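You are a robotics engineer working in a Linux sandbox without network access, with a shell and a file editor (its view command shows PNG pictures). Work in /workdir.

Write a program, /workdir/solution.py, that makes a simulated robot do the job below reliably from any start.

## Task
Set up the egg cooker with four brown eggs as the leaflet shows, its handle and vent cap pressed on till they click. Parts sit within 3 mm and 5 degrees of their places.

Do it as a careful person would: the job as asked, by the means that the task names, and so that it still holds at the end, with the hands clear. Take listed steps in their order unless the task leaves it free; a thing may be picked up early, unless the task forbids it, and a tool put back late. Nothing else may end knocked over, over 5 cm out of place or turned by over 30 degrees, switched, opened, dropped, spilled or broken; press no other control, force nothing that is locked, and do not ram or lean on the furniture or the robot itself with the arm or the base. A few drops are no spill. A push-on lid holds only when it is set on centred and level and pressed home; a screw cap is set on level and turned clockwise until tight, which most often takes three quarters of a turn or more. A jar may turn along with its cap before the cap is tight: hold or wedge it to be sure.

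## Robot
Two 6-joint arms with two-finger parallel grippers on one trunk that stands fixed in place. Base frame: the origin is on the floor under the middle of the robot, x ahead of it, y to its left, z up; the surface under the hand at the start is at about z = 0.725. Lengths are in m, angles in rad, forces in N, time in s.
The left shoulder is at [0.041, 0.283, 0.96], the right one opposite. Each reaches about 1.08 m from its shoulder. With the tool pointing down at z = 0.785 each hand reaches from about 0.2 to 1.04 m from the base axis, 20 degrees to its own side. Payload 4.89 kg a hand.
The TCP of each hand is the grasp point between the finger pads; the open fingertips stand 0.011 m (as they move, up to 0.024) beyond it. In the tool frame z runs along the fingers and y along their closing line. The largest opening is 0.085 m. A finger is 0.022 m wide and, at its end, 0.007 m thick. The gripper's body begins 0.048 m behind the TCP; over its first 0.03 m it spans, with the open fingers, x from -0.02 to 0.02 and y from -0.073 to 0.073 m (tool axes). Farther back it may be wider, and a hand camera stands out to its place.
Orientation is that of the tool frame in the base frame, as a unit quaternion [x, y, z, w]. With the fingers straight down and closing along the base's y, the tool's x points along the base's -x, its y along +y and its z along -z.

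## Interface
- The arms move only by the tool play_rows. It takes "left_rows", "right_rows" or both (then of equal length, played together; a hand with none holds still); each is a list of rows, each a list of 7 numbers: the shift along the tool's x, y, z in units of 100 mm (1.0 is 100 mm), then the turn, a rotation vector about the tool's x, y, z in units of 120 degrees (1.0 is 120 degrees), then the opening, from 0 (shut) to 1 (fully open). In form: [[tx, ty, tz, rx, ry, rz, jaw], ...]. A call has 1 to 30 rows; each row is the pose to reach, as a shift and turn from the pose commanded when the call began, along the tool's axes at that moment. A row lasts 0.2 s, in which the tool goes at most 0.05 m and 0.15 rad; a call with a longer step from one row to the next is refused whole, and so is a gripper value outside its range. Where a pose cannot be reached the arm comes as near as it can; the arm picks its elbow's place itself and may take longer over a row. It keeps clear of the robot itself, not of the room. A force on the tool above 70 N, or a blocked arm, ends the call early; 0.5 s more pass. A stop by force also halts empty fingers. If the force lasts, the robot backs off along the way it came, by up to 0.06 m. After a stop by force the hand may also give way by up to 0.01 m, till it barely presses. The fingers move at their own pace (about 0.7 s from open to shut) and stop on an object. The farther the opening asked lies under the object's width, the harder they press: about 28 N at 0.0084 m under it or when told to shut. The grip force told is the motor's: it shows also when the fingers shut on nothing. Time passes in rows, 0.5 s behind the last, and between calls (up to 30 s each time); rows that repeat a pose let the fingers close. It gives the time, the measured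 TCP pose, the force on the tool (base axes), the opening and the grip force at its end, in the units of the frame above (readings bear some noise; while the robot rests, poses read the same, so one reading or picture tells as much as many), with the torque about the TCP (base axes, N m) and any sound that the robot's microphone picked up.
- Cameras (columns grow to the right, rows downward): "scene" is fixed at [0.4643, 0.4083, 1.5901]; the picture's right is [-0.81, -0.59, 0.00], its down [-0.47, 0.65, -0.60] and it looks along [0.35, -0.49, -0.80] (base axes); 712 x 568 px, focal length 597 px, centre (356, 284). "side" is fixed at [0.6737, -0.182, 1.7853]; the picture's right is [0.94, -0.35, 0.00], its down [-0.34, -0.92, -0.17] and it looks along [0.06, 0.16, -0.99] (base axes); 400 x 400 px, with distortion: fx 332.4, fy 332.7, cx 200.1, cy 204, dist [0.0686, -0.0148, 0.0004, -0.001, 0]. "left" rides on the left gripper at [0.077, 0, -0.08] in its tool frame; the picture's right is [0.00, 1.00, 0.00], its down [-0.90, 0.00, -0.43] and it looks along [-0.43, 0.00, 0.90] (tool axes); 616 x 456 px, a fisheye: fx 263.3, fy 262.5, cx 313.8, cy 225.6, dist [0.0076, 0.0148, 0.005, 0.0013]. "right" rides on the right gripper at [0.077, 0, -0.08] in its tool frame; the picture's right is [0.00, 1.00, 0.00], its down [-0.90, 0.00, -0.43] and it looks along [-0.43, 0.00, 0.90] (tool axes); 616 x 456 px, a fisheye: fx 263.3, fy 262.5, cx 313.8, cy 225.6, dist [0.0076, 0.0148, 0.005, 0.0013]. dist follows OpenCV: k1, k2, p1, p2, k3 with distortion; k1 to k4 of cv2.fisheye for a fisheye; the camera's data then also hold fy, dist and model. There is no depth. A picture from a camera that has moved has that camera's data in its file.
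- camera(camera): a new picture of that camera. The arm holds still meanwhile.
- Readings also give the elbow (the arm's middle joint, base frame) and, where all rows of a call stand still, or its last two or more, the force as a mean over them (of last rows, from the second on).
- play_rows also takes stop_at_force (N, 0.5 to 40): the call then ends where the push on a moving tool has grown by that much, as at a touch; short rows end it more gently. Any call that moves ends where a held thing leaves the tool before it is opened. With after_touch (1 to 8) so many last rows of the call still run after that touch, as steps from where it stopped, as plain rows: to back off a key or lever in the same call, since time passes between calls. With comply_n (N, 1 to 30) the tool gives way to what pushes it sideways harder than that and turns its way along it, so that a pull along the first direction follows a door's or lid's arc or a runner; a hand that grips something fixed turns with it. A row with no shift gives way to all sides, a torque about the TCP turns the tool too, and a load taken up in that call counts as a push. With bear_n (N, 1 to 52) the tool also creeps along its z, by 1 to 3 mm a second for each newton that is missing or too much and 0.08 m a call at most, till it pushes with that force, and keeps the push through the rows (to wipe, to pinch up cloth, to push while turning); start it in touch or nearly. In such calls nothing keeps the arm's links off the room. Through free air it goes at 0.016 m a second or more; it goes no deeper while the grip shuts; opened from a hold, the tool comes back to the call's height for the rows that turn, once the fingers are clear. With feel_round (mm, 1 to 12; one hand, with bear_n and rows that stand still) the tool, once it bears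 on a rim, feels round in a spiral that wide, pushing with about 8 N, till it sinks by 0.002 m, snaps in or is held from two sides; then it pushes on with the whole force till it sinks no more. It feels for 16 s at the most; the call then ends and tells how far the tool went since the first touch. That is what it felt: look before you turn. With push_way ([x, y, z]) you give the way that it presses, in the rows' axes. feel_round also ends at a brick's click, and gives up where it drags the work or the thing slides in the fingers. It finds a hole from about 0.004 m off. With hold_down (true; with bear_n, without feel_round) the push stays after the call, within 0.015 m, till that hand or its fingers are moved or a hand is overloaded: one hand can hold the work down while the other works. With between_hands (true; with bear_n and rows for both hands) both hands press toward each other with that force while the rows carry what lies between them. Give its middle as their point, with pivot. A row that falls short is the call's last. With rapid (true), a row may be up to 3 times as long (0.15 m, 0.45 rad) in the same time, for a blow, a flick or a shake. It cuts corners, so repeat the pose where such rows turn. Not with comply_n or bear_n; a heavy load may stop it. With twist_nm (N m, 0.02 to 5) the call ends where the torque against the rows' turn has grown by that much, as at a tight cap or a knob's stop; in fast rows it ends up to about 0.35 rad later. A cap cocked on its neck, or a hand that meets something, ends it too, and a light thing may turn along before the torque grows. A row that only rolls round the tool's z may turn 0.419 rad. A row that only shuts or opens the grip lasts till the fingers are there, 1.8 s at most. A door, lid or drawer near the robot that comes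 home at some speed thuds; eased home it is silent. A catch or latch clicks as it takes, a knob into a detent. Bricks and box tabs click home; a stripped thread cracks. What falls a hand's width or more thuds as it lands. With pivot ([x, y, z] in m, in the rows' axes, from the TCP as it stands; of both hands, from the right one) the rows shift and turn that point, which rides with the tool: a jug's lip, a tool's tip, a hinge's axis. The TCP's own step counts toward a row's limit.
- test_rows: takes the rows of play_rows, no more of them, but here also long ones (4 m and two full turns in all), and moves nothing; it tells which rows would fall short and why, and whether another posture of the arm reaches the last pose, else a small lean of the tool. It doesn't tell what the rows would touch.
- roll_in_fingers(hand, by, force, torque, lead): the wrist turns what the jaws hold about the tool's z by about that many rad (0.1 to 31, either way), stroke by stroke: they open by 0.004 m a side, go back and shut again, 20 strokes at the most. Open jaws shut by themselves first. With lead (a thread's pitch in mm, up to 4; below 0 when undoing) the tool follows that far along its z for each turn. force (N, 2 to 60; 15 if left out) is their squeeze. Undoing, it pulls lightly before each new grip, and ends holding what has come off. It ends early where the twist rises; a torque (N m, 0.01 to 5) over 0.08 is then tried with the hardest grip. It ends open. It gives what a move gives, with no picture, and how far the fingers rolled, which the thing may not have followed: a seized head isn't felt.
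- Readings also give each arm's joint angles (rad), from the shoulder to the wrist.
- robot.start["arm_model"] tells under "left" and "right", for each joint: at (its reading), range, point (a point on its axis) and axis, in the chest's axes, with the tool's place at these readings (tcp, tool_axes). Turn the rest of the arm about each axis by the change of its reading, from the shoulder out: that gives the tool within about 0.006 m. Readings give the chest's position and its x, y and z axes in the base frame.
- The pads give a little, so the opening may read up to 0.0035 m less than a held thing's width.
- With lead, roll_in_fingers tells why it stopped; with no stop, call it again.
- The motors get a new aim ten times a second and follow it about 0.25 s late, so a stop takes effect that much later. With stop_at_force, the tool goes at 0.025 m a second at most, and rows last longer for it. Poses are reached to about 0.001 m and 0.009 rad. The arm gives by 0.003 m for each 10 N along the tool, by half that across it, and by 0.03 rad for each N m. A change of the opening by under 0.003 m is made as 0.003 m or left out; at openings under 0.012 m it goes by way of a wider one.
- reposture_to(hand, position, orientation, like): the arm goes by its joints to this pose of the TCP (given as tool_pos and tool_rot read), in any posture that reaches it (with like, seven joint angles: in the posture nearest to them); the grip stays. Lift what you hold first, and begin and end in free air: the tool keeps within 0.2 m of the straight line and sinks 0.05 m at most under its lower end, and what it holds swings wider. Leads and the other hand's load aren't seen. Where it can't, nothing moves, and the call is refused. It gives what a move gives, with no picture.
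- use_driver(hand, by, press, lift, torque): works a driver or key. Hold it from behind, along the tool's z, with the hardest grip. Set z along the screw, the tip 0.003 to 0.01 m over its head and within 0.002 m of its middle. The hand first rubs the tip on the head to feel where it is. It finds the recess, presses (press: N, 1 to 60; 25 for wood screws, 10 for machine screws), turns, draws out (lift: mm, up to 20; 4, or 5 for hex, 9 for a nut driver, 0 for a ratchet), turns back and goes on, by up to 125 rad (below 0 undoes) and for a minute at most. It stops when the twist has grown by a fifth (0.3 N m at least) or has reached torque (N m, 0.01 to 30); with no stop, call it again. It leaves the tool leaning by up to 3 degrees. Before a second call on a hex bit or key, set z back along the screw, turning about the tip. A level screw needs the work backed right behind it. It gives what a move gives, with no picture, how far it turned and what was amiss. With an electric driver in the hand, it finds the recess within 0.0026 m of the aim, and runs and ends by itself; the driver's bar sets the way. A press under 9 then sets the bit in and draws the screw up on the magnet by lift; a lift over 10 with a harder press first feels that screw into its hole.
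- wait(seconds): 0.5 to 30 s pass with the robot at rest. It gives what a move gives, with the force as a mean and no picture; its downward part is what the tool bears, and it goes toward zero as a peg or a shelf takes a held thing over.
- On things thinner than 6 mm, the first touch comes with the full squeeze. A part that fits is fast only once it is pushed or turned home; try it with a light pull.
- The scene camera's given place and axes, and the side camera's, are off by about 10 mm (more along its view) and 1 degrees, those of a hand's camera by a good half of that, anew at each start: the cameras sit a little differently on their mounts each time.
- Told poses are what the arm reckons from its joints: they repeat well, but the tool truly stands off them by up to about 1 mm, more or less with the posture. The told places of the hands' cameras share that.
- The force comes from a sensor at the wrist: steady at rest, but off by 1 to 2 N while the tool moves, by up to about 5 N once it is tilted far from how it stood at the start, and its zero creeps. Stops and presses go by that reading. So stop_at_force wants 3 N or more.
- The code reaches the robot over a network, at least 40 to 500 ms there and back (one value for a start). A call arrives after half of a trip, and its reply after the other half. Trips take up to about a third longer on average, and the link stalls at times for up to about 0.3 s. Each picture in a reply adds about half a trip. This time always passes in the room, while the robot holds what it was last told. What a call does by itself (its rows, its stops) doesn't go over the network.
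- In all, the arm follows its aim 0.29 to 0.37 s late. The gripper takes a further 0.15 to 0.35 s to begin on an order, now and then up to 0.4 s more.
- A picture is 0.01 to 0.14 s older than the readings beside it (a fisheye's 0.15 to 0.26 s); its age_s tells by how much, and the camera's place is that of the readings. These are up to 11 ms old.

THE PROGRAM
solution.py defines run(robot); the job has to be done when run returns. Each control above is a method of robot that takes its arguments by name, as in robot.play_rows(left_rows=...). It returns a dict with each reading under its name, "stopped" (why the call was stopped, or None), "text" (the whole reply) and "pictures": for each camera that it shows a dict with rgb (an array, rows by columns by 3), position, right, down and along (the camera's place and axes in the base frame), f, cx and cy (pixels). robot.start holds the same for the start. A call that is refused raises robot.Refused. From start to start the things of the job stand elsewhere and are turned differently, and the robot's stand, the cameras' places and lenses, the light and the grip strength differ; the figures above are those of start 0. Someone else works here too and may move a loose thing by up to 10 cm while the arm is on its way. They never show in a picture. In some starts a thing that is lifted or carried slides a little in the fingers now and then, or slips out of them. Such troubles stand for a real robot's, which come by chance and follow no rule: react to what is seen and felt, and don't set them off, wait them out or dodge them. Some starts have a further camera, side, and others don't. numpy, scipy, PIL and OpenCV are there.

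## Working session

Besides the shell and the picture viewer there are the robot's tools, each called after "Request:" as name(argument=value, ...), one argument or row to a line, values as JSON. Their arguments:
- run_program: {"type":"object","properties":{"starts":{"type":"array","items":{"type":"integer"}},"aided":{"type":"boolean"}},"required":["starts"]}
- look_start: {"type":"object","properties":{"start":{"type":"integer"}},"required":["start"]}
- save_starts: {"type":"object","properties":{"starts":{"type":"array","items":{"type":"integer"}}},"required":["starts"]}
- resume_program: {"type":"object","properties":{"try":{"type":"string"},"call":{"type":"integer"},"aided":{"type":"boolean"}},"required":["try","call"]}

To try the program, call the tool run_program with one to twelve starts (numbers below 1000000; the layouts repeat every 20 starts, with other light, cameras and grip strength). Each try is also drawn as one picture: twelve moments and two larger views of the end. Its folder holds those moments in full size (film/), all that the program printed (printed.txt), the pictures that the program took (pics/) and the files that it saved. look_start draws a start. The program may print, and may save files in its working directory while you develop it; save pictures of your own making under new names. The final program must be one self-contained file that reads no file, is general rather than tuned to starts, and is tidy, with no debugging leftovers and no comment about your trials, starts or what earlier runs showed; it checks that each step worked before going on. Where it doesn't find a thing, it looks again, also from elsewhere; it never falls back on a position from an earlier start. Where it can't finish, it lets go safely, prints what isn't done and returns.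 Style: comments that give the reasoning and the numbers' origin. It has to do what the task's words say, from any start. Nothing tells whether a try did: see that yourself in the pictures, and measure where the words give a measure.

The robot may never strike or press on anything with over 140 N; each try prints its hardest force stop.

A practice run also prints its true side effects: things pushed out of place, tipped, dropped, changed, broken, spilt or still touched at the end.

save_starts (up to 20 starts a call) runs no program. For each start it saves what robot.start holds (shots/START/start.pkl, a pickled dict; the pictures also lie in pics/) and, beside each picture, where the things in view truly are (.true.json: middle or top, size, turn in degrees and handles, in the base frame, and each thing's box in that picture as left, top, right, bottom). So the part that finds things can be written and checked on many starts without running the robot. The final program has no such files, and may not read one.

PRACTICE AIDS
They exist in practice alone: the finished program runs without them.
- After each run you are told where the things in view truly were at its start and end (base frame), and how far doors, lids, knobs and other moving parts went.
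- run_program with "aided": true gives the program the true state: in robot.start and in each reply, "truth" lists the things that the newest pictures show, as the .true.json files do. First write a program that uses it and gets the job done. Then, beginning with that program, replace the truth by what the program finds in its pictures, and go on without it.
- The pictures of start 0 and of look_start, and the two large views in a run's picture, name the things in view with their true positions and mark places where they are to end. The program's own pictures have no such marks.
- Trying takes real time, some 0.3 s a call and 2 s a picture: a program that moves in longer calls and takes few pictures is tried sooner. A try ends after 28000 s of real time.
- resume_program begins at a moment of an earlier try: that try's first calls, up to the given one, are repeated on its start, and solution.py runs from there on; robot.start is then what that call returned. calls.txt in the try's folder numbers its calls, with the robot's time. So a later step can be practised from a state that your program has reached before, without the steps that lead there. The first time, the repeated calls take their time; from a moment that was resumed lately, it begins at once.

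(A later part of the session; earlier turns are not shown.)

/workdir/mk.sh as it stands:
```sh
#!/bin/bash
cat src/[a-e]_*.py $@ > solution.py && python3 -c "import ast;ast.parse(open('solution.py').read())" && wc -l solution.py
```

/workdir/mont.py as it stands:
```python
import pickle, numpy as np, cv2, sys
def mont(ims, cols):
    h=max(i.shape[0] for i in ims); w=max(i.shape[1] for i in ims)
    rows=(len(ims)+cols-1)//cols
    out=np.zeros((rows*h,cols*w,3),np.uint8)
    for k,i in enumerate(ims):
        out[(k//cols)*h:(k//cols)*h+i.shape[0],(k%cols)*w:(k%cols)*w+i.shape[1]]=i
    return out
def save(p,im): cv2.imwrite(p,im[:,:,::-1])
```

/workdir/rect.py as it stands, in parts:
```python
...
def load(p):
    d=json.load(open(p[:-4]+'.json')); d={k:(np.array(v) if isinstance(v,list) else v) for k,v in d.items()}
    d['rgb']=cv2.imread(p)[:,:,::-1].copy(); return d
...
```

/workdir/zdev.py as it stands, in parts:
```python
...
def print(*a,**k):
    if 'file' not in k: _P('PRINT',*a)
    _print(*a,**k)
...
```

Request:
run_program(
  starts=[212,213,214,215,216,217,218,219,220,221,222,223],
)

```text
start 212: the program ran to its end; ended at 401 s after 274 calls; force stops 0; side effects: none; picture: runs/034_start212/film.png
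truly, at the start (base frame, m): egg cooker base middle [0.758, -0.076, 0.757], turned -87.0 degrees; egg rack middle [0.837, 0.187, 0.745], turned -88.0 degrees; brown egg middle [0.642, 0.227, 0.767], turned -88.0 degrees; brown egg middle [0.717, 0.23, 0.767], turned -88.0 degrees; brown egg middle [0.645, 0.152, 0.767], turned -88.0 degrees; brown egg middle [0.72, 0.155, 0.767], turned -88.0 degrees; dome lid middle [0.861, -0.303, 0.786], turned -91.0 degrees; rack handle middle [0.706, -0.241, 0.769], turned -91.0 degrees; steam vent cap middle [0.705, -0.351, 0.745], turned -91.0 degrees; grey prep board middle [0.801, -0.302, 0.735], turned -91.0 degrees; white prep board middle [0.761, 0.194, 0.741], turned -88.0 degrees; yellow beaker middle [0.885, -0.55, 0.769], turned -90.0 degrees
truly, at the end (base frame, m): egg cooker base middle [0.758, -0.076, 0.757], turned -87.0 degrees; egg rack middle [0.757, -0.076, 0.787], turned -86.0 degrees; brown egg middle [0.786, -0.043, 0.809], turned -39.0 degrees; brown egg middle [0.791, -0.105, 0.809], turned -128.0 degrees; brown egg middle [0.728, -0.11, 0.809], turned -39.0 degrees; brown egg middle [0.724, -0.047, 0.809], turned -129.0 degrees; dome lid middle [0.758, -0.077, 0.834], turned -91.0 degrees; rack handle middle [0.757, -0.076, 0.823], turned -91.0 degrees; steam vent cap middle [0.758, -0.077, 0.891], turned -91.0 degrees; white prep board middle [0.761, 0.194, 0.741], turned -88.0 degrees; grey prep board middle [0.801, -0.302, 0.735], turned -91.0 degrees; yellow beaker middle [0.885, -0.55, 0.769], turned -90.0 degrees
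The egg cooker is set up.

start 213: the program ran to its end; ended at 496 s after 283 calls; force stops 0; side effects: none; picture: runs/034_start213/film.png
truly, at the start (base frame, m): egg cooker base middle [0.759, -0.054, 0.757], turned -63.0 degrees; egg rack middle [0.845, 0.184, 0.745], turned -95.0 degrees; brown egg middle [0.657, 0.247, 0.767], turned -95.0 degrees; brown egg middle [0.732, 0.241, 0.767], turned -95.0 degrees; brown egg middle [0.651, 0.172, 0.767], turned -95.0 degrees; brown egg middle [0.726, 0.166, 0.767], turned -95.0 degrees; dome lid middle [0.88, -0.321, 0.786], turned -90.0 degrees; rack handle middle [0.725, -0.262, 0.769], turned -90.0 degrees; steam vent cap middle [0.725, -0.372, 0.745], turned -90.0 degrees; white prep board middle [0.771, 0.2, 0.741], turned -95.0 degrees; grey prep board middle [0.82, -0.321, 0.735], turned -90.0 degrees
truly, at the end (base frame, m): egg cooker base middle [0.759, -0.054, 0.757], turned -63.0 degrees; egg rack middle [0.76, -0.053, 0.787], turned -63.0 degrees; brown egg middle [0.717, -0.039, 0.809], turned -114.0 degrees; brown egg middle [0.802, -0.067, 0.809], turned -116.0 degrees; brown egg middle [0.746, -0.095, 0.809], turned -27.0 degrees; brown egg middle [0.774, -0.011, 0.809], turned -23.0 degrees; dome lid middle [0.76, -0.054, 0.834], turned -86.0 degrees; rack handle middle [0.76, -0.053, 0.823], turned -79.0 degrees; steam vent cap middle [0.76, -0.054, 0.891], turned -90.0 degrees; white prep board middle [0.771, 0.2, 0.741], turned -95.0 degrees; grey prep board middle [0.82, -0.321, 0.735], turned -90.0 degrees; yellow beaker middle [0.885, -0.55, 0.769], turned -90.0 degrees
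handle into the rack: the handle slipped out of the fingers
The egg cooker is set up.

start 214: the program ran to its end; ended at 1546 s after 516 calls; force stops 0; side effects: cooker vent on the floor; picture: runs/034_start214/film.png
truly, at the start (base frame, m): egg cooker base middle [0.853, -0.05, 0.757], turned -92.0 degrees; egg rack middle [0.878, 0.212, 0.745], turned -97.0 degrees; brown egg middle [0.693, 0.284, 0.767], turned -97.0 degrees; brown egg middle [0.768, 0.274, 0.767], turned -97.0 degrees; brown egg middle [0.683, 0.21, 0.767], turned -97.0 degrees; brown egg middle [0.758, 0.2, 0.767], turned -97.0 degrees; dome lid middle [0.88, -0.296, 0.786], turned -86.0 degrees; rack handle middle [0.721, -0.247, 0.769], turned -86.0 degrees; steam vent cap middle [0.729, -0.356, 0.745], turned -86.0 degrees; grey prep board middle [0.82, -0.3, 0.735], turned -86.0 degrees; white prep board middle [0.805, 0.232, 0.741], turned -97.0 degrees
truly, at the end (base frame, m): egg cooker base middle [0.776, -0.055, 0.757], turned -96.0 degrees; egg rack middle [0.777, -0.055, 0.787], turned -95.0 degrees; brown egg middle [0.812, -0.027, 0.809], turned -58.0 degrees; brown egg middle [0.806, -0.089, 0.809], turned -148.0 degrees; brown egg middle [0.743, -0.083, 0.809], turned -58.0 degrees; brown egg middle [0.749, -0.021, 0.809], turned -148.0 degrees; dome lid middle [0.776, -0.054, 0.834], turned -83.0 degrees; rack handle middle [0.777, -0.055, 0.823], turned -85.0 degrees; steam vent cap middle [0.099, -0.361, 0.012], turned -32.0 degrees; white prep board middle [0.805, 0.232, 0.741], turned -97.0 degrees; grey prep board middle [0.82, -0.3, 0.735], turned -86.0 degrees; yellow beaker middle [0.882, -0.556, 0.769], turned -90.0 degrees
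The cap has fallen over.
vent cap onto the lid: the cap slipped out of the fingers
vent cap onto the lid: the hand touched something on its way down
vent cap onto the lid: the hand touched something on its way down
vent cap onto the lid: the hand touched something on its way down
vent cap onto the lid: the hand touched something on its way down
vent cap onto the lid: the hand touched something on its way down
vent cap onto the lid: the hand touched something on its way down
Stopped: the cap can't be found. Not done: vent cap onto the lid

start 215: the program ran to its end; ended at 2744 s after 731 calls; force stops 0; side effects: none; picture: runs/034_start215/film.png
truly, at the start (base frame, m): egg cooker base middle [0.809, -0.021, 0.757], turned -88.0 degrees; egg rack middle [0.815, 0.22, 0.745], turned -92.0 degrees; brown egg middle [0.625, 0.275, 0.767], turned -92.0 degrees; brown egg middle [0.699, 0.272, 0.767], turned -92.0 degrees; brown egg middle [0.622, 0.2, 0.767], turned -92.0 degrees; brown egg middle [0.697, 0.197, 0.767], turned -92.0 degrees; dome lid middle [0.881, -0.328, 0.786], turned -87.0 degrees; rack handle middle [0.723, -0.277, 0.769], turned -87.0 degrees; steam vent cap middle [0.729, -0.387, 0.745], turned -87.0 degrees; white prep board middle [0.741, 0.233, 0.741], turned -92.0 degrees; grey prep board middle [0.821, -0.331, 0.735], turned -87.0 degrees; yellow beaker middle [0.885, -0.55, 0.769], turned -90.0 degrees
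truly, at the end (base frame, m): egg cooker base middle [0.794, -0.02, 0.757], turned -87.0 degrees; egg rack middle [0.794, -0.02, 0.787], turned -87.0 degrees; brown egg middle [0.824, 0.013, 0.809], turned -48.0 degrees; brown egg middle [0.827, -0.05, 0.809], turned -135.0 degrees; brown egg middle [0.764, -0.053, 0.809], turned -45.0 degrees; brown egg middle [0.761, 0.01, 0.809], turned -135.0 degrees; dome lid middle [0.793, -0.02, 0.834], turned -86.0 degrees; rack handle middle [0.794, -0.02, 0.823], turned -76.0 degrees; steam vent cap middle [1.329, -0.478, 0.741], turned -6.0 degrees; white prep board middle [0.741, 0.233, 0.741], turned -92.0 degrees; grey prep board middle [0.821, -0.331, 0.735], turned -87.0 degrees; yellow beaker middle [0.884, -0.552, 0.769], turned -90.0 degrees
handle into the rack: the handle slipped out of the fingers
vent cap onto the lid: the cap slipped out of the fingers
vent cap onto the lid: the hand touched something on its way down
vent cap onto the lid: the hand touched something on its way down
vent cap onto the lid: the hand touched something on its way down
vent cap onto the lid: the hand touched something on its way down
vent cap onto the lid: the hand touched something on its way down
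vent cap onto the lid: the hand touched something on its way down
vent cap onto the lid: the hand touched something on its way down
Stopped: too many setbacks. Not done: vent cap onto the lid

start 216: the program ran to its end; ended at 470 s after 271 calls; force stops 0; side effects: none; picture: runs/034_start216/film.png
truly, at the start (base frame, m): egg cooker base middle [0.799, -0.017, 0.757], turned -93.0 degrees; egg rack middle [0.85, 0.206, 0.745], turned -99.0 degrees; brown egg middle [0.667, 0.283, 0.767], turned -99.0 degrees; brown egg middle [0.742, 0.271, 0.767], turned -99.0 degrees; brown egg middle [0.656, 0.208, 0.767], turned -99.0 degrees; brown egg middle [0.73, 0.197, 0.767], turned -99.0 degrees; dome lid middle [0.868, -0.279, 0.786], turned -82.0 degrees; rack handle middle [0.706, -0.24, 0.769], turned -82.0 degrees; steam vent cap middle [0.721, -0.349, 0.745], turned -82.0 degrees; white prep board middle [0.778, 0.227, 0.741], turned -99.0 degrees
truly, at the end (base frame, m): egg cooker base middle [0.799, -0.017, 0.757], turned -93.0 degrees; egg rack middle [0.799, -0.017, 0.787], turned -94.0 degrees; brown egg middle [0.766, -0.047, 0.809], turned -59.0 degrees; brown egg middle [0.828, -0.051, 0.809], turned -148.0 degrees; brown egg middle [0.769, 0.016, 0.809], turned -150.0 degrees; brown egg middle [0.832, 0.012, 0.809], turned -58.0 degrees; dome lid middle [0.8, -0.017, 0.834], turned -82.0 degrees; rack handle middle [0.799, -0.017, 0.823], turned -83.0 degrees; steam vent cap middle [0.8, -0.017, 0.891], turned -82.0 degrees; white prep board middle [0.778, 0.227, 0.741], turned -99.0 degrees; grey prep board middle [0.808, -0.287, 0.735], turned -82.0 degrees; yellow beaker middle [0.885, -0.55, 0.769],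 turned -90.0 degrees
The egg cooker is set up.

start 217: the program ran to its end; ended at 597 s after 401 calls; force stops 0; side effects: none; picture: runs/034_start217/film.png
truly, at the start (base frame, m): egg cooker base middle [0.864, -0.015, 0.757], turned -80.0 degrees; egg rack middle [0.895, 0.236, 0.745], turned -91.0 degrees; brown egg middle [0.703, 0.287, 0.767], turned -91.0 degrees; brown egg middle [0.778, 0.286, 0.767], turned -91.0 degrees; brown egg middle [0.702, 0.212, 0.767], turned -91.0 degrees; brown egg middle [0.777, 0.211, 0.767], turned -91.0 degrees; dome lid middle [0.811, -0.304, 0.786], turned -89.0 degrees; rack handle middle [0.655, -0.246, 0.769], turned -89.0 degrees; steam vent cap middle [0.657, -0.356, 0.745], turned -89.0 degrees; white prep board middle [0.82, 0.248, 0.741], turned -91.0 degrees; grey prep board middle [0.751, -0.305, 0.735], turned -89.0 degrees
truly, at the end (base frame, m): egg cooker base middle [0.799, -0.017, 0.757], turned -81.0 degrees; egg rack middle [0.798, -0.017, 0.787], turned -81.0 degrees; brown egg middle [0.772, -0.053, 0.809], turned -39.0 degrees; brown egg middle [0.762, 0.01, 0.809], turned -125.0 degrees; brown egg middle [0.834, -0.043, 0.809], turned -126.0 degrees; brown egg middle [0.824, 0.019, 0.809], turned -36.0 degrees; dome lid middle [0.799, -0.017, 0.834], turned -89.0 degrees; rack handle middle [0.798, -0.017, 0.823], turned -89.0 degrees; steam vent cap middle [0.799, -0.017, 0.891], turned -89.0 degrees; grey prep board middle [0.751, -0.305, 0.735], turned -89.0 degrees; white prep board middle [0.82, 0.248, 0.741], turned -91.0 degrees; yellow beaker middle [0.885, -0.55, 0.769], turned -90.0 degrees
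rack into the base: the rack is off its place
rack into the base: the rack is off its place
rack into the base: the rack is off its place
rack into the base: the rack is off its place
The egg cooker is set up.

start 218: the program ran to its end; ended at 433 s after 273 calls; force stops 0; side effects: none; picture: runs/034_start218/film.png
truly, at the start (base frame, m): egg cooker base middle [0.839, -0.091, 0.757], turned -82.0 degrees; egg rack middle [0.854, 0.205, 0.745], turned -80.0 degrees; brown egg middle [0.656, 0.22, 0.767], turned -80.0 degrees; brown egg middle [0.73, 0.233, 0.767], turned -80.0 degrees; brown egg middle [0.669, 0.146, 0.767], turned -80.0 degrees; brown egg middle [0.743, 0.159, 0.767], turned -80.0 degrees; dome lid middle [0.826, -0.35, 0.786], turned -82.0 degrees; rack handle middle [0.664, -0.312, 0.769], turned -82.0 degrees; steam vent cap middle [0.679, -0.421, 0.745], turned -82.0 degrees; grey prep board middle [0.766, -0.358, 0.735], turned -82.0 degrees; yellow beaker middle [0.885, -0.55, 0.769], turned -90.0 degrees; white prep board middle [0.778, 0.203, 0.741], turned -80.0 degrees; yellow beaker lid middle [0.875, -0.655, 0.735], turned -90.0 degrees; green beaker middle [0.98, -0.505, 0.769], turned -90.0 degrees
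truly, at the end (base frame, m): egg cooker base middle [0.747, -0.091, 0.757], turned -82.0 degrees; egg rack middle [0.748, -0.09, 0.787], turned -82.0 degrees; brown egg middle [0.775, -0.054, 0.809], turned -27.0 degrees; brown egg middle [0.783, -0.117, 0.809], turned -118.0 degrees; brown egg middle [0.721, -0.126, 0.809], turned -28.0 degrees; brown egg middle [0.712, -0.063, 0.809], turned -117.0 degrees; dome lid middle [0.747, -0.091, 0.834], turned -82.0 degrees; rack handle middle [0.748, -0.09, 0.823], turned -82.0 degrees; steam vent cap middle [0.747, -0.091, 0.891], turned -81.0 degrees; grey prep board middle [0.766, -0.358, 0.735], turned -82.0 degrees; white prep board middle [0.778, 0.203, 0.741], turned -80.0 degrees; yellow beaker middle [0.885, -0.55, 0.769], turned -90.0 degrees
The egg cooker is set up.

start 219: the program ran to its end; ended at 476 s after 289 calls; force stops 0; side effects: none; picture: runs/034_start219/film.png
truly, at the start (base frame, m): egg cooker base middle [0.819, -0.056, 0.757], turned -77.0 degrees; egg rack middle [0.864, 0.232, 0.745], turned -84.0 degrees; brown egg middle [0.668, 0.259, 0.767], turned -84.0 degrees; brown egg middle [0.742, 0.267, 0.767], turned -84.0 degrees; brown egg middle [0.676, 0.185, 0.767], turned -84.0 degrees; brown egg middle [0.75, 0.192, 0.767], turned -84.0 degrees; dome lid middle [0.83, -0.313, 0.786], turned -87.0 degrees; rack handle middle [0.672, -0.262, 0.769], turned -87.0 degrees; steam vent cap middle [0.678, -0.372, 0.745], turned -87.0 degrees; grey prep board middle [0.77, -0.317, 0.735], turned -87.0 degrees; white prep board middle [0.789, 0.234, 0.741], turned -84.0 degrees; yellow beaker middle [0.885, -0.55, 0.769], turned -90.0 degrees
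truly, at the end (base frame, m): egg cooker base middle [0.772, -0.061, 0.757], turned -81.0 degrees; egg rack middle [0.773, -0.062, 0.787], turned -81.0 degrees; brown egg middle [0.747, -0.098, 0.809], turned -31.0 degrees; brown egg middle [0.738, -0.035, 0.809], turned -117.0 degrees; brown egg middle [0.8, -0.026, 0.809], turned -30.0 degrees; brown egg middle [0.809, -0.088, 0.809], turned -121.0 degrees; dome lid middle [0.773, -0.061, 0.834], turned -82.0 degrees; rack handle middle [0.773, -0.062, 0.823], turned -73.0 degrees; steam vent cap middle [0.773, -0.061, 0.891], turned -79.0 degrees; grey prep board middle [0.77, -0.317, 0.735], turned -87.0 degrees; white prep board middle [0.789, 0.234, 0.741], turned -84.0 degrees; yellow beaker middle [0.885, -0.55, 0.769], turned -90.0 degrees
vent cap onto the lid: the cap slipped out of the fingers
The egg cooker is set up.

start 220: the program ran to its end; ended at 424 s after 271 calls; force stops 0; side effects: none; picture: runs/034_start220/film.png
truly, at the start (base frame, m): egg cooker base middle [0.789, -0.052, 0.757], turned -69.0 degrees; egg rack middle [0.861, 0.201, 0.745], turned -86.0 degrees; brown egg middle [0.666, 0.235, 0.767], turned -86.0 degrees; brown egg middle [0.74, 0.24, 0.767], turned -86.0 degrees; brown egg middle [0.671, 0.16, 0.767], turned -86.0 degrees; brown egg middle [0.746, 0.165, 0.767], turned -86.0 degrees; dome lid middle [0.874, -0.33, 0.786], turned -98.0 degrees; rack handle middle [0.729, -0.251, 0.769], turned -98.0 degrees; steam vent cap middle [0.714, -0.36, 0.745], turned -98.0 degrees; white prep board middle [0.786, 0.206, 0.741], turned -86.0 degrees; grey prep board middle [0.815, -0.323, 0.735], turned -98.0 degrees; yellow beaker middle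 [0.885, -0.55, 0.769], turned -90.0 degrees
truly, at the end (base frame, m): egg cooker base middle [0.775, -0.052, 0.757], turned -68.0 degrees; egg rack middle [0.776, -0.051, 0.787], turned -68.0 degrees; brown egg middle [0.793, -0.01, 0.809], turned -19.0 degrees; brown egg middle [0.817, -0.069, 0.809], turned -109.0 degrees; brown egg middle [0.735, -0.034, 0.809], turned -109.0 degrees; brown egg middle [0.759, -0.092, 0.809], turned -20.0 degrees; dome lid middle [0.776, -0.052, 0.834], turned -97.0 degrees; rack handle middle [0.776, -0.051, 0.823], turned -97.0 degrees; steam vent cap middle [0.776, -0.052, 0.891], turned -98.0 degrees; white prep board middle [0.786, 0.206, 0.741], turned -86.0 degrees; grey prep board middle [0.815, -0.323, 0.735], turned -98.0 degrees; yellow beaker middle [0.885, -0.55, 0.769], turned -90.0 degrees
The egg cooker is set up.

start 221: the program ran to its end; ended at 510 s after 282 calls; force stops 0; side effects: none; picture: runs/034_start221/film.png
truly, at the start (base frame, m): egg cooker base middle [0.818, -0.038, 0.757], turned -86.0 degrees; egg rack middle [0.881, 0.205, 0.745], turned -97.0 degrees; brown egg middle [0.695, 0.275, 0.767], turned -97.0 degrees; brown egg middle [0.77, 0.266, 0.767], turned -97.0 degrees; brown egg middle [0.687, 0.2, 0.767], turned -97.0 degrees; brown egg middle [0.761, 0.191, 0.767], turned -97.0 degrees; dome lid middle [0.826, -0.293, 0.786], turned -96.0 degrees; rack handle middle [0.678, -0.217, 0.769], turned -96.0 degrees; steam vent cap middle [0.667, -0.326, 0.745], turned -96.0 degrees; white prep board middle [0.808, 0.224, 0.741], turned -97.0 degrees; grey prep board middle [0.766, -0.286, 0.735], turned -96.0 degrees
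truly, at the end (base frame, m): egg cooker base middle [0.784, -0.038, 0.757], turned -86.0 degrees; egg rack middle [0.784, -0.038, 0.787], turned -86.0 degrees; brown egg middle [0.817, -0.068, 0.809], turned -138.0 degrees; brown egg middle [0.755, -0.072, 0.809], turned -48.0 degrees; brown egg middle [0.813, -0.005, 0.809], turned -48.0 degrees; brown egg middle [0.751, -0.009, 0.809], turned -142.0 degrees; dome lid middle [0.783, -0.039, 0.834], turned -96.0 degrees; rack handle middle [0.784, -0.038, 0.823], turned -97.0 degrees; steam vent cap middle [0.783, -0.039, 0.891], turned -96.0 degrees; grey prep board middle [0.766, -0.286, 0.735], turned -96.0 degrees; white prep board middle [0.808, 0.224, 0.741], turned -97.0 degrees; yellow beaker middle [0.885, -0.55, 0.769], turned -90.0 degrees
The egg cooker is set up.

start 222: the program ran to its end; ended at 520 s after 278 calls; force stops 0; side effects: none; picture: runs/034_start222/film.png
truly, at the start (base frame, m): egg cooker base middle [0.851, -0.067, 0.757], turned -111.0 degrees; egg rack middle [0.825, 0.172, 0.745], turned -88.0 degrees; brown egg middle [0.631, 0.213, 0.767], turned -88.0 degrees; brown egg middle [0.705, 0.215, 0.767], turned -88.0 degrees; brown egg middle [0.633, 0.138, 0.767], turned -88.0 degrees; brown egg middle [0.708, 0.14, 0.767], turned -88.0 degrees; dome lid middle [0.823, -0.308, 0.786], turned -91.0 degrees; rack handle middle [0.669, -0.245, 0.769], turned -91.0 degrees; steam vent cap middle [0.667, -0.355, 0.745], turned -91.0 degrees; white prep board middle [0.749, 0.179, 0.741], turned -88.0 degrees; grey prep board middle [0.763, -0.307, 0.735], turned -91.0 degrees
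truly, at the end (base frame, m): egg cooker base middle [0.764, -0.072, 0.757], turned -116.0 degrees; egg rack middle [0.765, -0.072, 0.787], turned -116.0 degrees; brown egg middle [0.807, -0.057, 0.809], turned -68.0 degrees; brown egg middle [0.78, -0.114, 0.809], turned -156.0 degrees; brown egg middle [0.723, -0.087, 0.809], turned -69.0 degrees; brown egg middle [0.75, -0.03, 0.809], turned -158.0 degrees; dome lid middle [0.764, -0.071, 0.834], turned -91.0 degrees; rack handle middle [0.765, -0.072, 0.823], turned -91.0 degrees; steam vent cap middle [0.764, -0.071, 0.891], turned -91.0 degrees; grey prep board middle [0.763, -0.307, 0.735], turned -91.0 degrees; white prep board middle [0.749, 0.179, 0.741], turned -88.0 degrees; yellow beaker middle [0.885, -0.55, 0.769], turned -90.0 degrees
The egg cooker is set up.

start 223: the program ran to its end; ended at 457 s after 302 calls; force stops 0; side effects: none; picture: runs/034_start223/film.png
truly, at the start (base frame, m): egg cooker base middle [0.821, -0.061, 0.757], turned -79.0 degrees; egg rack middle [0.893, 0.183, 0.745], turned -91.0 degrees; brown egg middle [0.702, 0.235, 0.767], turned -91.0 degrees; brown egg middle [0.777, 0.233, 0.767], turned -91.0 degrees; brown egg middle [0.7, 0.16, 0.767], turned -91.0 degrees; brown egg middle [0.775, 0.158, 0.767], turned -91.0 degrees; dome lid middle [0.889, -0.308, 0.786], turned -89.0 degrees; rack handle middle [0.734, -0.25, 0.769], turned -89.0 degrees; steam vent cap middle [0.735, -0.36, 0.745], turned -89.0 degrees; white prep board middle [0.818, 0.195, 0.741], turned -91.0 degrees
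truly, at the end (base frame, m): egg cooker base middle [0.77, -0.064, 0.757], turned -81.0 degrees; egg rack middle [0.77, -0.064, 0.787], turned -81.0 degrees; brown egg middle [0.806, -0.09, 0.809], turned -128.0 degrees; brown egg middle [0.744, -0.099, 0.809], turned -43.0 degrees; brown egg middle [0.797, -0.028, 0.809], turned -42.0 degrees; brown egg middle [0.735, -0.037, 0.809], turned -132.0 degrees; dome lid middle [0.771, -0.064, 0.834], turned -89.0 degrees; rack handle middle [0.77, -0.064, 0.823], turned -89.0 degrees; steam vent cap middle [0.771, -0.064, 0.891], turned -89.0 degrees; grey prep board middle [0.829, -0.309, 0.735], turned -89.0 degrees; white prep board middle [0.818, 0.195, 0.741], turned -91.0 degrees; yellow beaker middle [0.885, -0.55, 0.769], turned -90.0 degrees
lid onto the base: the lid is no longer where it was seen
The egg cooker is set up.
```

View /workdir/runs/034_start214/film.png

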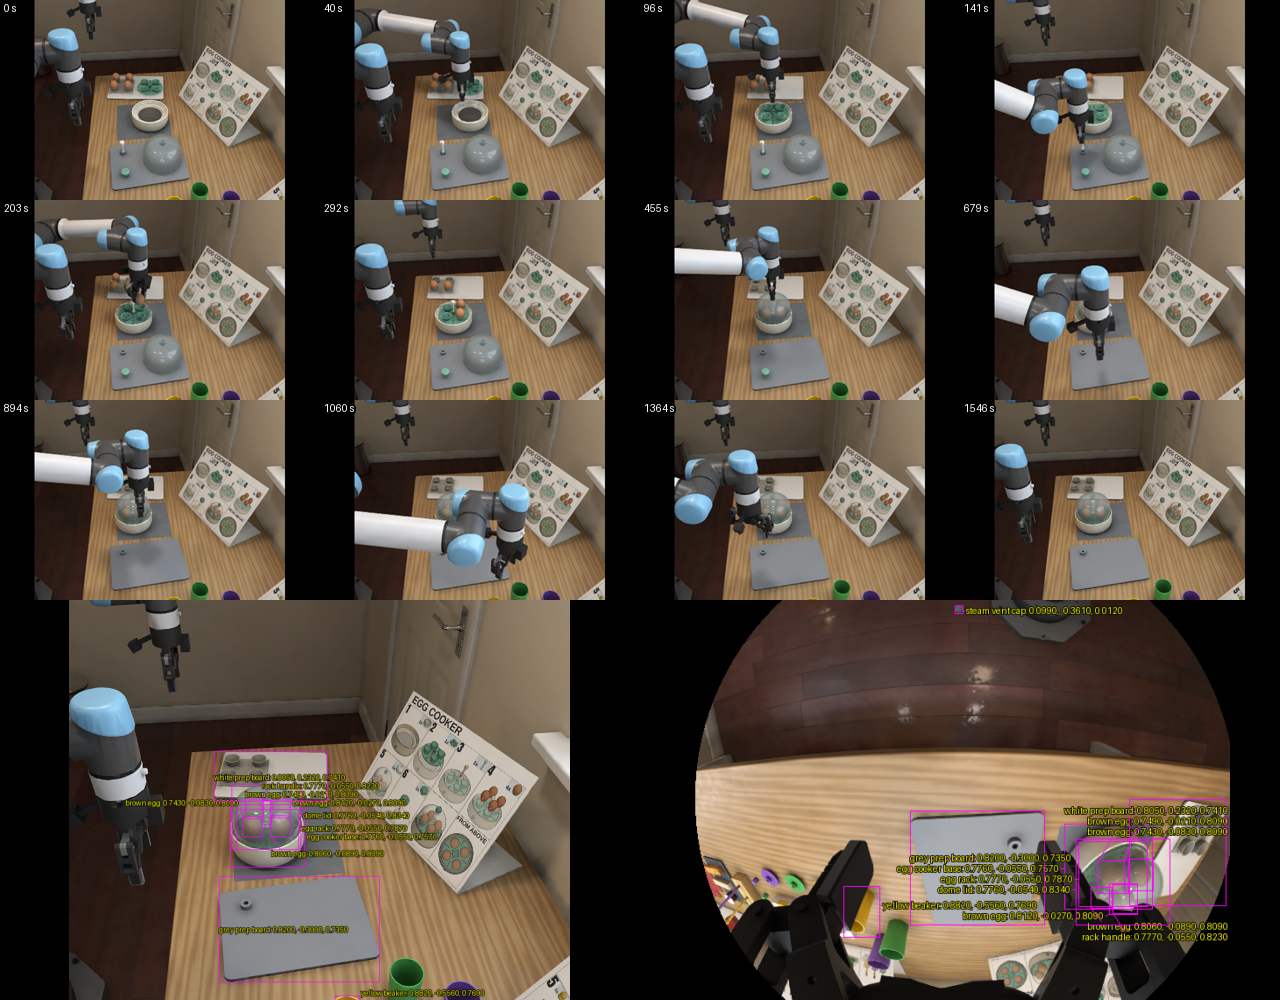

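```bash
cd /workdir && head -5 runs/034_start214/calls.txt | cut -c1-250; ls runs/034_start214/pics | wc -l; ls runs/034_start214/pics | sed -n 170,200p; sed -n 245,330p runs/034_start214/calls.txt | cut -c1-200
```

```text
1 1.5 s play_rows
2 3.9 s play_rows
3 4.3 s camera
4 7.4 s play_rows
5 9.7 s play_rows
382
271_right.png
273_right.json
273_right.png
277_right.json
277_right.png
284_right.json
284_right.png
287_right.json
287_right.png
290_right.json
290_right.png
292_right.json
292_right.png
295_right.json
295_right.png
297_right.json
297_right.png
300_right.json
300_right.png
303_right.json
303_right.png
308_right.json
308_right.png
310_right.json
310_right.png
318_right.json
318_right.png
321_right.json
321_right.png
323_right.json
323_right.png
245 471.4 s play_rows
246 476.8 s play_rows
247 477.2 s camera
248 479.9 s play_rows
249 480.3 s camera
250 483.1 s play_rows
251 483.6 s camera
252 493.3 s play_rows
253 496.2 s play_rows
254 496.6 s camera
255 499.6 s play_rows
256 499.9 s camera
257 501.6 s play_rows
258 504.6 s play_rows
259 505.0 s camera
260 508.3 s play_rows
261 508.7 s camera
262 511.9 s test_rows
263 515.3 s play_rows
264 518.7 s play_rows
265 525.4 s play_rows
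266 525.8 s camera
267 528.9 s play_rows
268 529.3 s camera
269 532.0 s play_rows
270 534.5 s play_rows
271 537.6 s play_rows
272 540.0 s play_rows
273 543.2 s play_rows
274 546.4 s play_rows
275 546.8 s camera
276 550.3 s play_rows
277 555.8 s play_rows
278 556.2 s camera
279 558.8 s play_rows
280 559.3 s camera
281 562.1 s play_rows
282 562.5 s camera
283 574.4 s play_rows
284 574.8 s camera
285 578.2 s play_rows
286 578.6 s camera
287 582.4 s play_rows
288 582.7 s camera
289 587.5 s play_rows
290 587.9 s camera
291 592.5 s play_rows
292 595.6 s play_rows
293 595.9 s camera
294 600.1 s play_rows
295 600.5 s camera
296 603.6 s play_rows
297 604.0 s camera
298 636.6 s play_rows
299 641.9 s play_rows
300 643.2 s play_rows
301 644.9 s play_rows
302 647.1 s play_rows
303 650.7 s play_rows
304 651.1 s camera
305 654.6 s play_rows
306 660.0 s play_rows
307 660.4 s camera
308 663.0 s play_rows
309 663.5 s camera
310 666.4 s play_rows
311 666.8 s camera
312 678.6 s play_rows
313 679.1 s camera
314 683.0 s play_rows
315 683.5 s camera
316 687.4 s play_rows
317 687.8 s camera
318 692.5 s play_rows
319 692.9 s camera
320 697.5 s play_rows
321 700.5 s play_rows
322 700.9 s camera
323 705.4 s play_rows
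324 705.8 s camera
325 709.3 s play_rows
326 709.7 s camera
327 742.4 s play_rows
328 747.7 s play_rows
329 749.1 s play_rows
330 750.7 s play_rows
```

```bash
cd /workdir && cat > pv.py <<'E'
import sys,glob,json,cv2,numpy as np,os
from mont import mont
run,a,b=sys.argv[1],int(sys.argv[2]),int(sys.argv[3]); cols=int(sys.argv[4]) if len(sys.argv)>4 else 4
F=sorted([f for f in glob.glob(f'runs/{run}/pics/*.png') if a<=int(os.path.basename(f).split('_')[0])<=b],key=lambda f:int(os.path.basename(f).split('_')[0]))
ims=[]
for f in F:
    im=cv2.imread(f); j=json.load(open(f[:-3]+'json')); im=cv2.resize(im,None,fx=0.6,fy=0.6,interpolation=cv2.INTER_AREA)
    cv2.putText(im,os.path.basename(f)[:-4]+' '+str(np.round(np.array(j['position'])*1e3).astype(int)),(3,14),0,0.45,(0,255,255),1); ims.append(im)
cv2.imwrite('v/a.png',mont(ims,cols)); print(len(ims))
E
ls runs/034_start214/pics/*.png | sed 's/.*\///' | sort -n | sed -n 78,104p | tr '\n' ' '; python3 pv.py 034_start214 232 277
```

```text
250_left.png 254_right.png 256_right.png 258_right.png 260_right.png 263_right.png 266_right.png 271_right.png 273_right.png 277_right.png 284_right.png 287_right.png 290_right.png 292_right.png 295_right.png 297_right.png 300_right.png 303_right.png 308_right.png 310_right.png 318_right.png 321_right.png 323_right.png 325_right.png 328_right.png 330_right.png 332_right.png 15
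```

View /workdir/v/a.png

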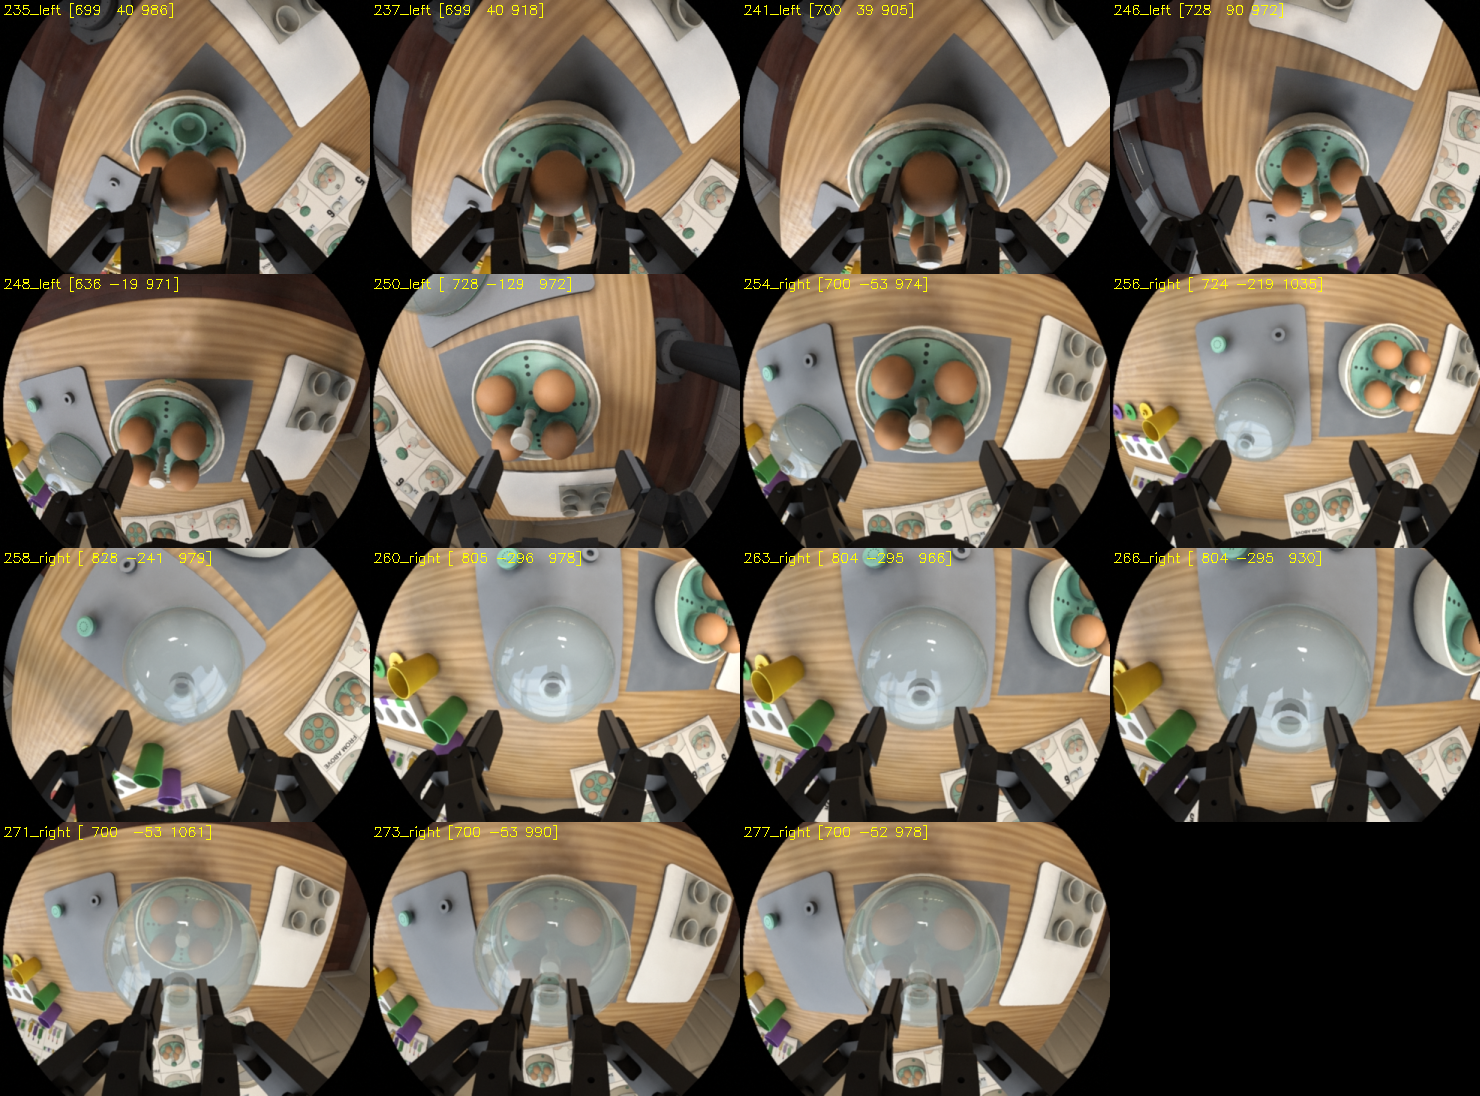

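```bash
cd /workdir && python3 pv.py 034_start214 284 325
```

```text
14
```

View /workdir/v/a.png

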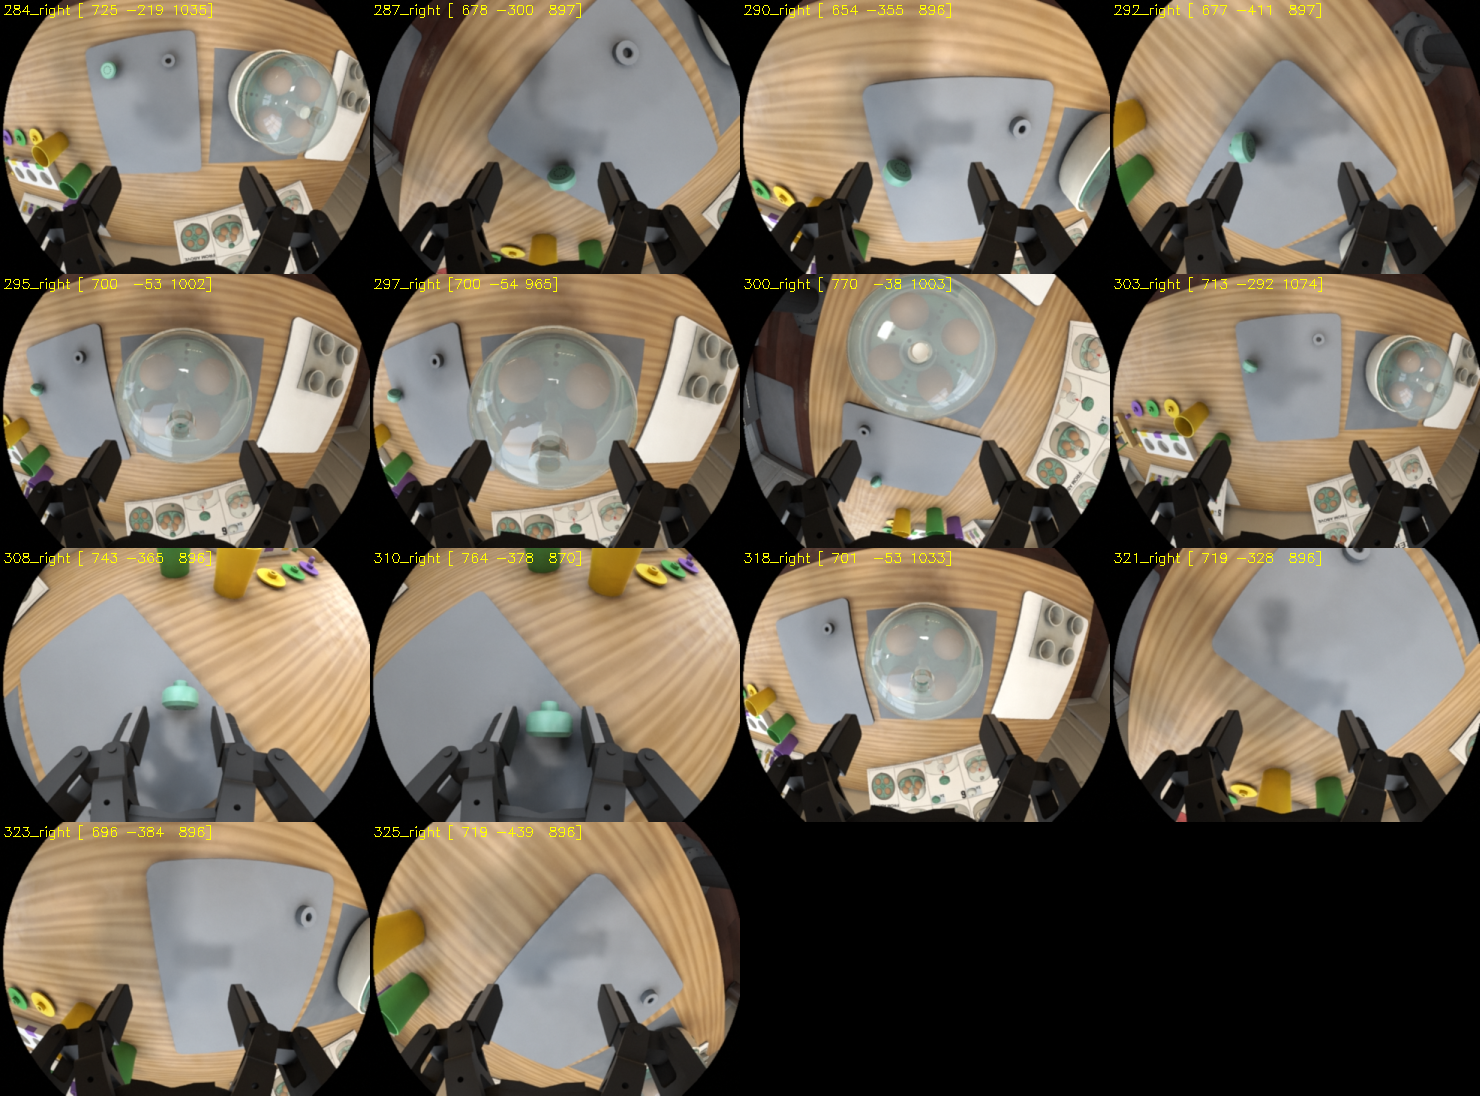

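```bash
cd /workdir && cat slips.py; python3 slips.py 2>&1 | tail -40 | cut -c1-220; ./mk.sh zdev.py
```

```text
import glob,re,sys
for r in sorted(glob.glob('runs/01*')+glob.glob('runs/0[2-9]*')):
    try: L=open(r+'/trace.txt').read().split('\n')
    except: continue
    for i,l in enumerate(L):
        if 'SLIP' in l:
            j=i
            while j>0 and not re.search(r'play . 1 ',L[j]): j-=1
            P=[x for x in L[j:i+1] if ' play ' in x]
            name=[x for x in L[i:i+3] if 'PRINT' in x]
            g=lambda x:[float(v) for v in re.search(r'\[([^\]]*)\]',x).group(1).split()]
            a,b=g(P[0]),g(P[-1])
            print(r[5:],name[0].split('PRINT')[1].split(':')[1][:16] if name else '', 'dt %.1f'%(float(l.split()[0])-float(L[j].split()[0])),'calls',len(P)-1,'dz %.0f dxy %.0f'%(b[2]-a[2],((b[0]-a[0])**2+(b[1]-a[1])**2)**.5))
012_start1  the lid slipped dt 2.2 calls 1 dz 20 dxy 0
012_start1  dt 71.0 calls 25 dz 160 dxy 36
012_start16  dt 101.3 calls 39 dz 160 dxy 85
012_start19  dt 37.6 calls 18 dz 160 dxy 101
012_start4  the egg slipped dt 2.1 calls 1 dz 20 dxy 0
012_start4  the egg slipped dt 3.9 calls 2 dz 102 dxy 1
012_start6  the lid slipped dt 4.5 calls 2 dz 126 dxy 0
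012_start6  the lid slipped dt 1.8 calls 1 dz 20 dxy 0
012_start6  the cap slipped dt 7.3 calls 3 dz 166 dxy 128
014_start28  the egg slipped dt 4.3 calls 2 dz 119 dxy 0
014_start28  the egg slipped dt 3.8 calls 2 dz 77 dxy 4
014_start28  the egg slipped dt 2.5 calls 1 dz 20 dxy 3
014_start28  the lid slipped dt 1.6 calls 1 dz 20 dxy 0
014_start29  the lid slipped dt 4.2 calls 2 dz 99 dxy 0
014_start31  the cap slipped dt 7.9 calls 3 dz 165 dxy 173
016_start40  the cap slipped dt 5.3 calls 2 dz 165 dxy 1
016_start41  the cap slipped dt 7.3 calls 3 dz 166 dxy 107
018_start1  the handle slip dt 2.6 calls 1 dz 104 dxy 0
019_start51  the egg slipped dt 3.7 calls 2 dz 75 dxy 0
019_start51  the egg slipped dt 3.8 calls 2 dz 82 dxy 0
019_start54  the handle slip dt 2.0 calls 1 dz 20 dxy 0
019_start54  the cap slipped dt 4.1 calls 2 dz 104 dxy 0
020_start56  the egg slipped dt 2.3 calls 1 dz 20 dxy 1
020_start58  the egg slipped dt 3.4 calls 2 dz 75 dxy 0
020_start61  the cap slipped dt 3.3 calls 1 dz 152 dxy 1
020_start64  the rack slippe dt 5.9 calls 3 dz 74 dxy 130
020_start64  the lid slipped dt 3.9 calls 2 dz 91 dxy 0
020_start64  the lid slipped dt 2.2 calls 1 dz 20 dxy 0
020_start65  the cap slipped dt 4.6 calls 2 dz 135 dxy 1
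020_start65  the cap slipped dt 6.9 calls 3 dz 166 dxy 90
021_start6  the lid slipped dt 3.5 calls 2 dz 75 dxy 0
022_start4  the rack slippe dt 5.3 calls 3 dz 75 dxy 125
023_start5  the handle slip dt 3.7 calls 1 dz 152 dxy 2
025_start15  the cap slipped dt 2.9 calls 1 dz 132 dxy 1
026_start19  the cap slipped dt 2.1 calls 1 dz 77 dxy 1
026_start23  the rack slippe dt 4.0 calls 2 dz 72 dxy 0
027_start73  the rack slippe dt 1.9 calls 1 dz 20 dxy 0
027_start75  the cap slipped dt 3.6 calls 2 dz 68 dxy 1
030_start115  the lid slipped dt 5.0 calls 2 dz 131 dxy 0
032_start14  the egg slipped dt 2.0 calls 1 dz 20 dxy 1
1697 solution.py
```

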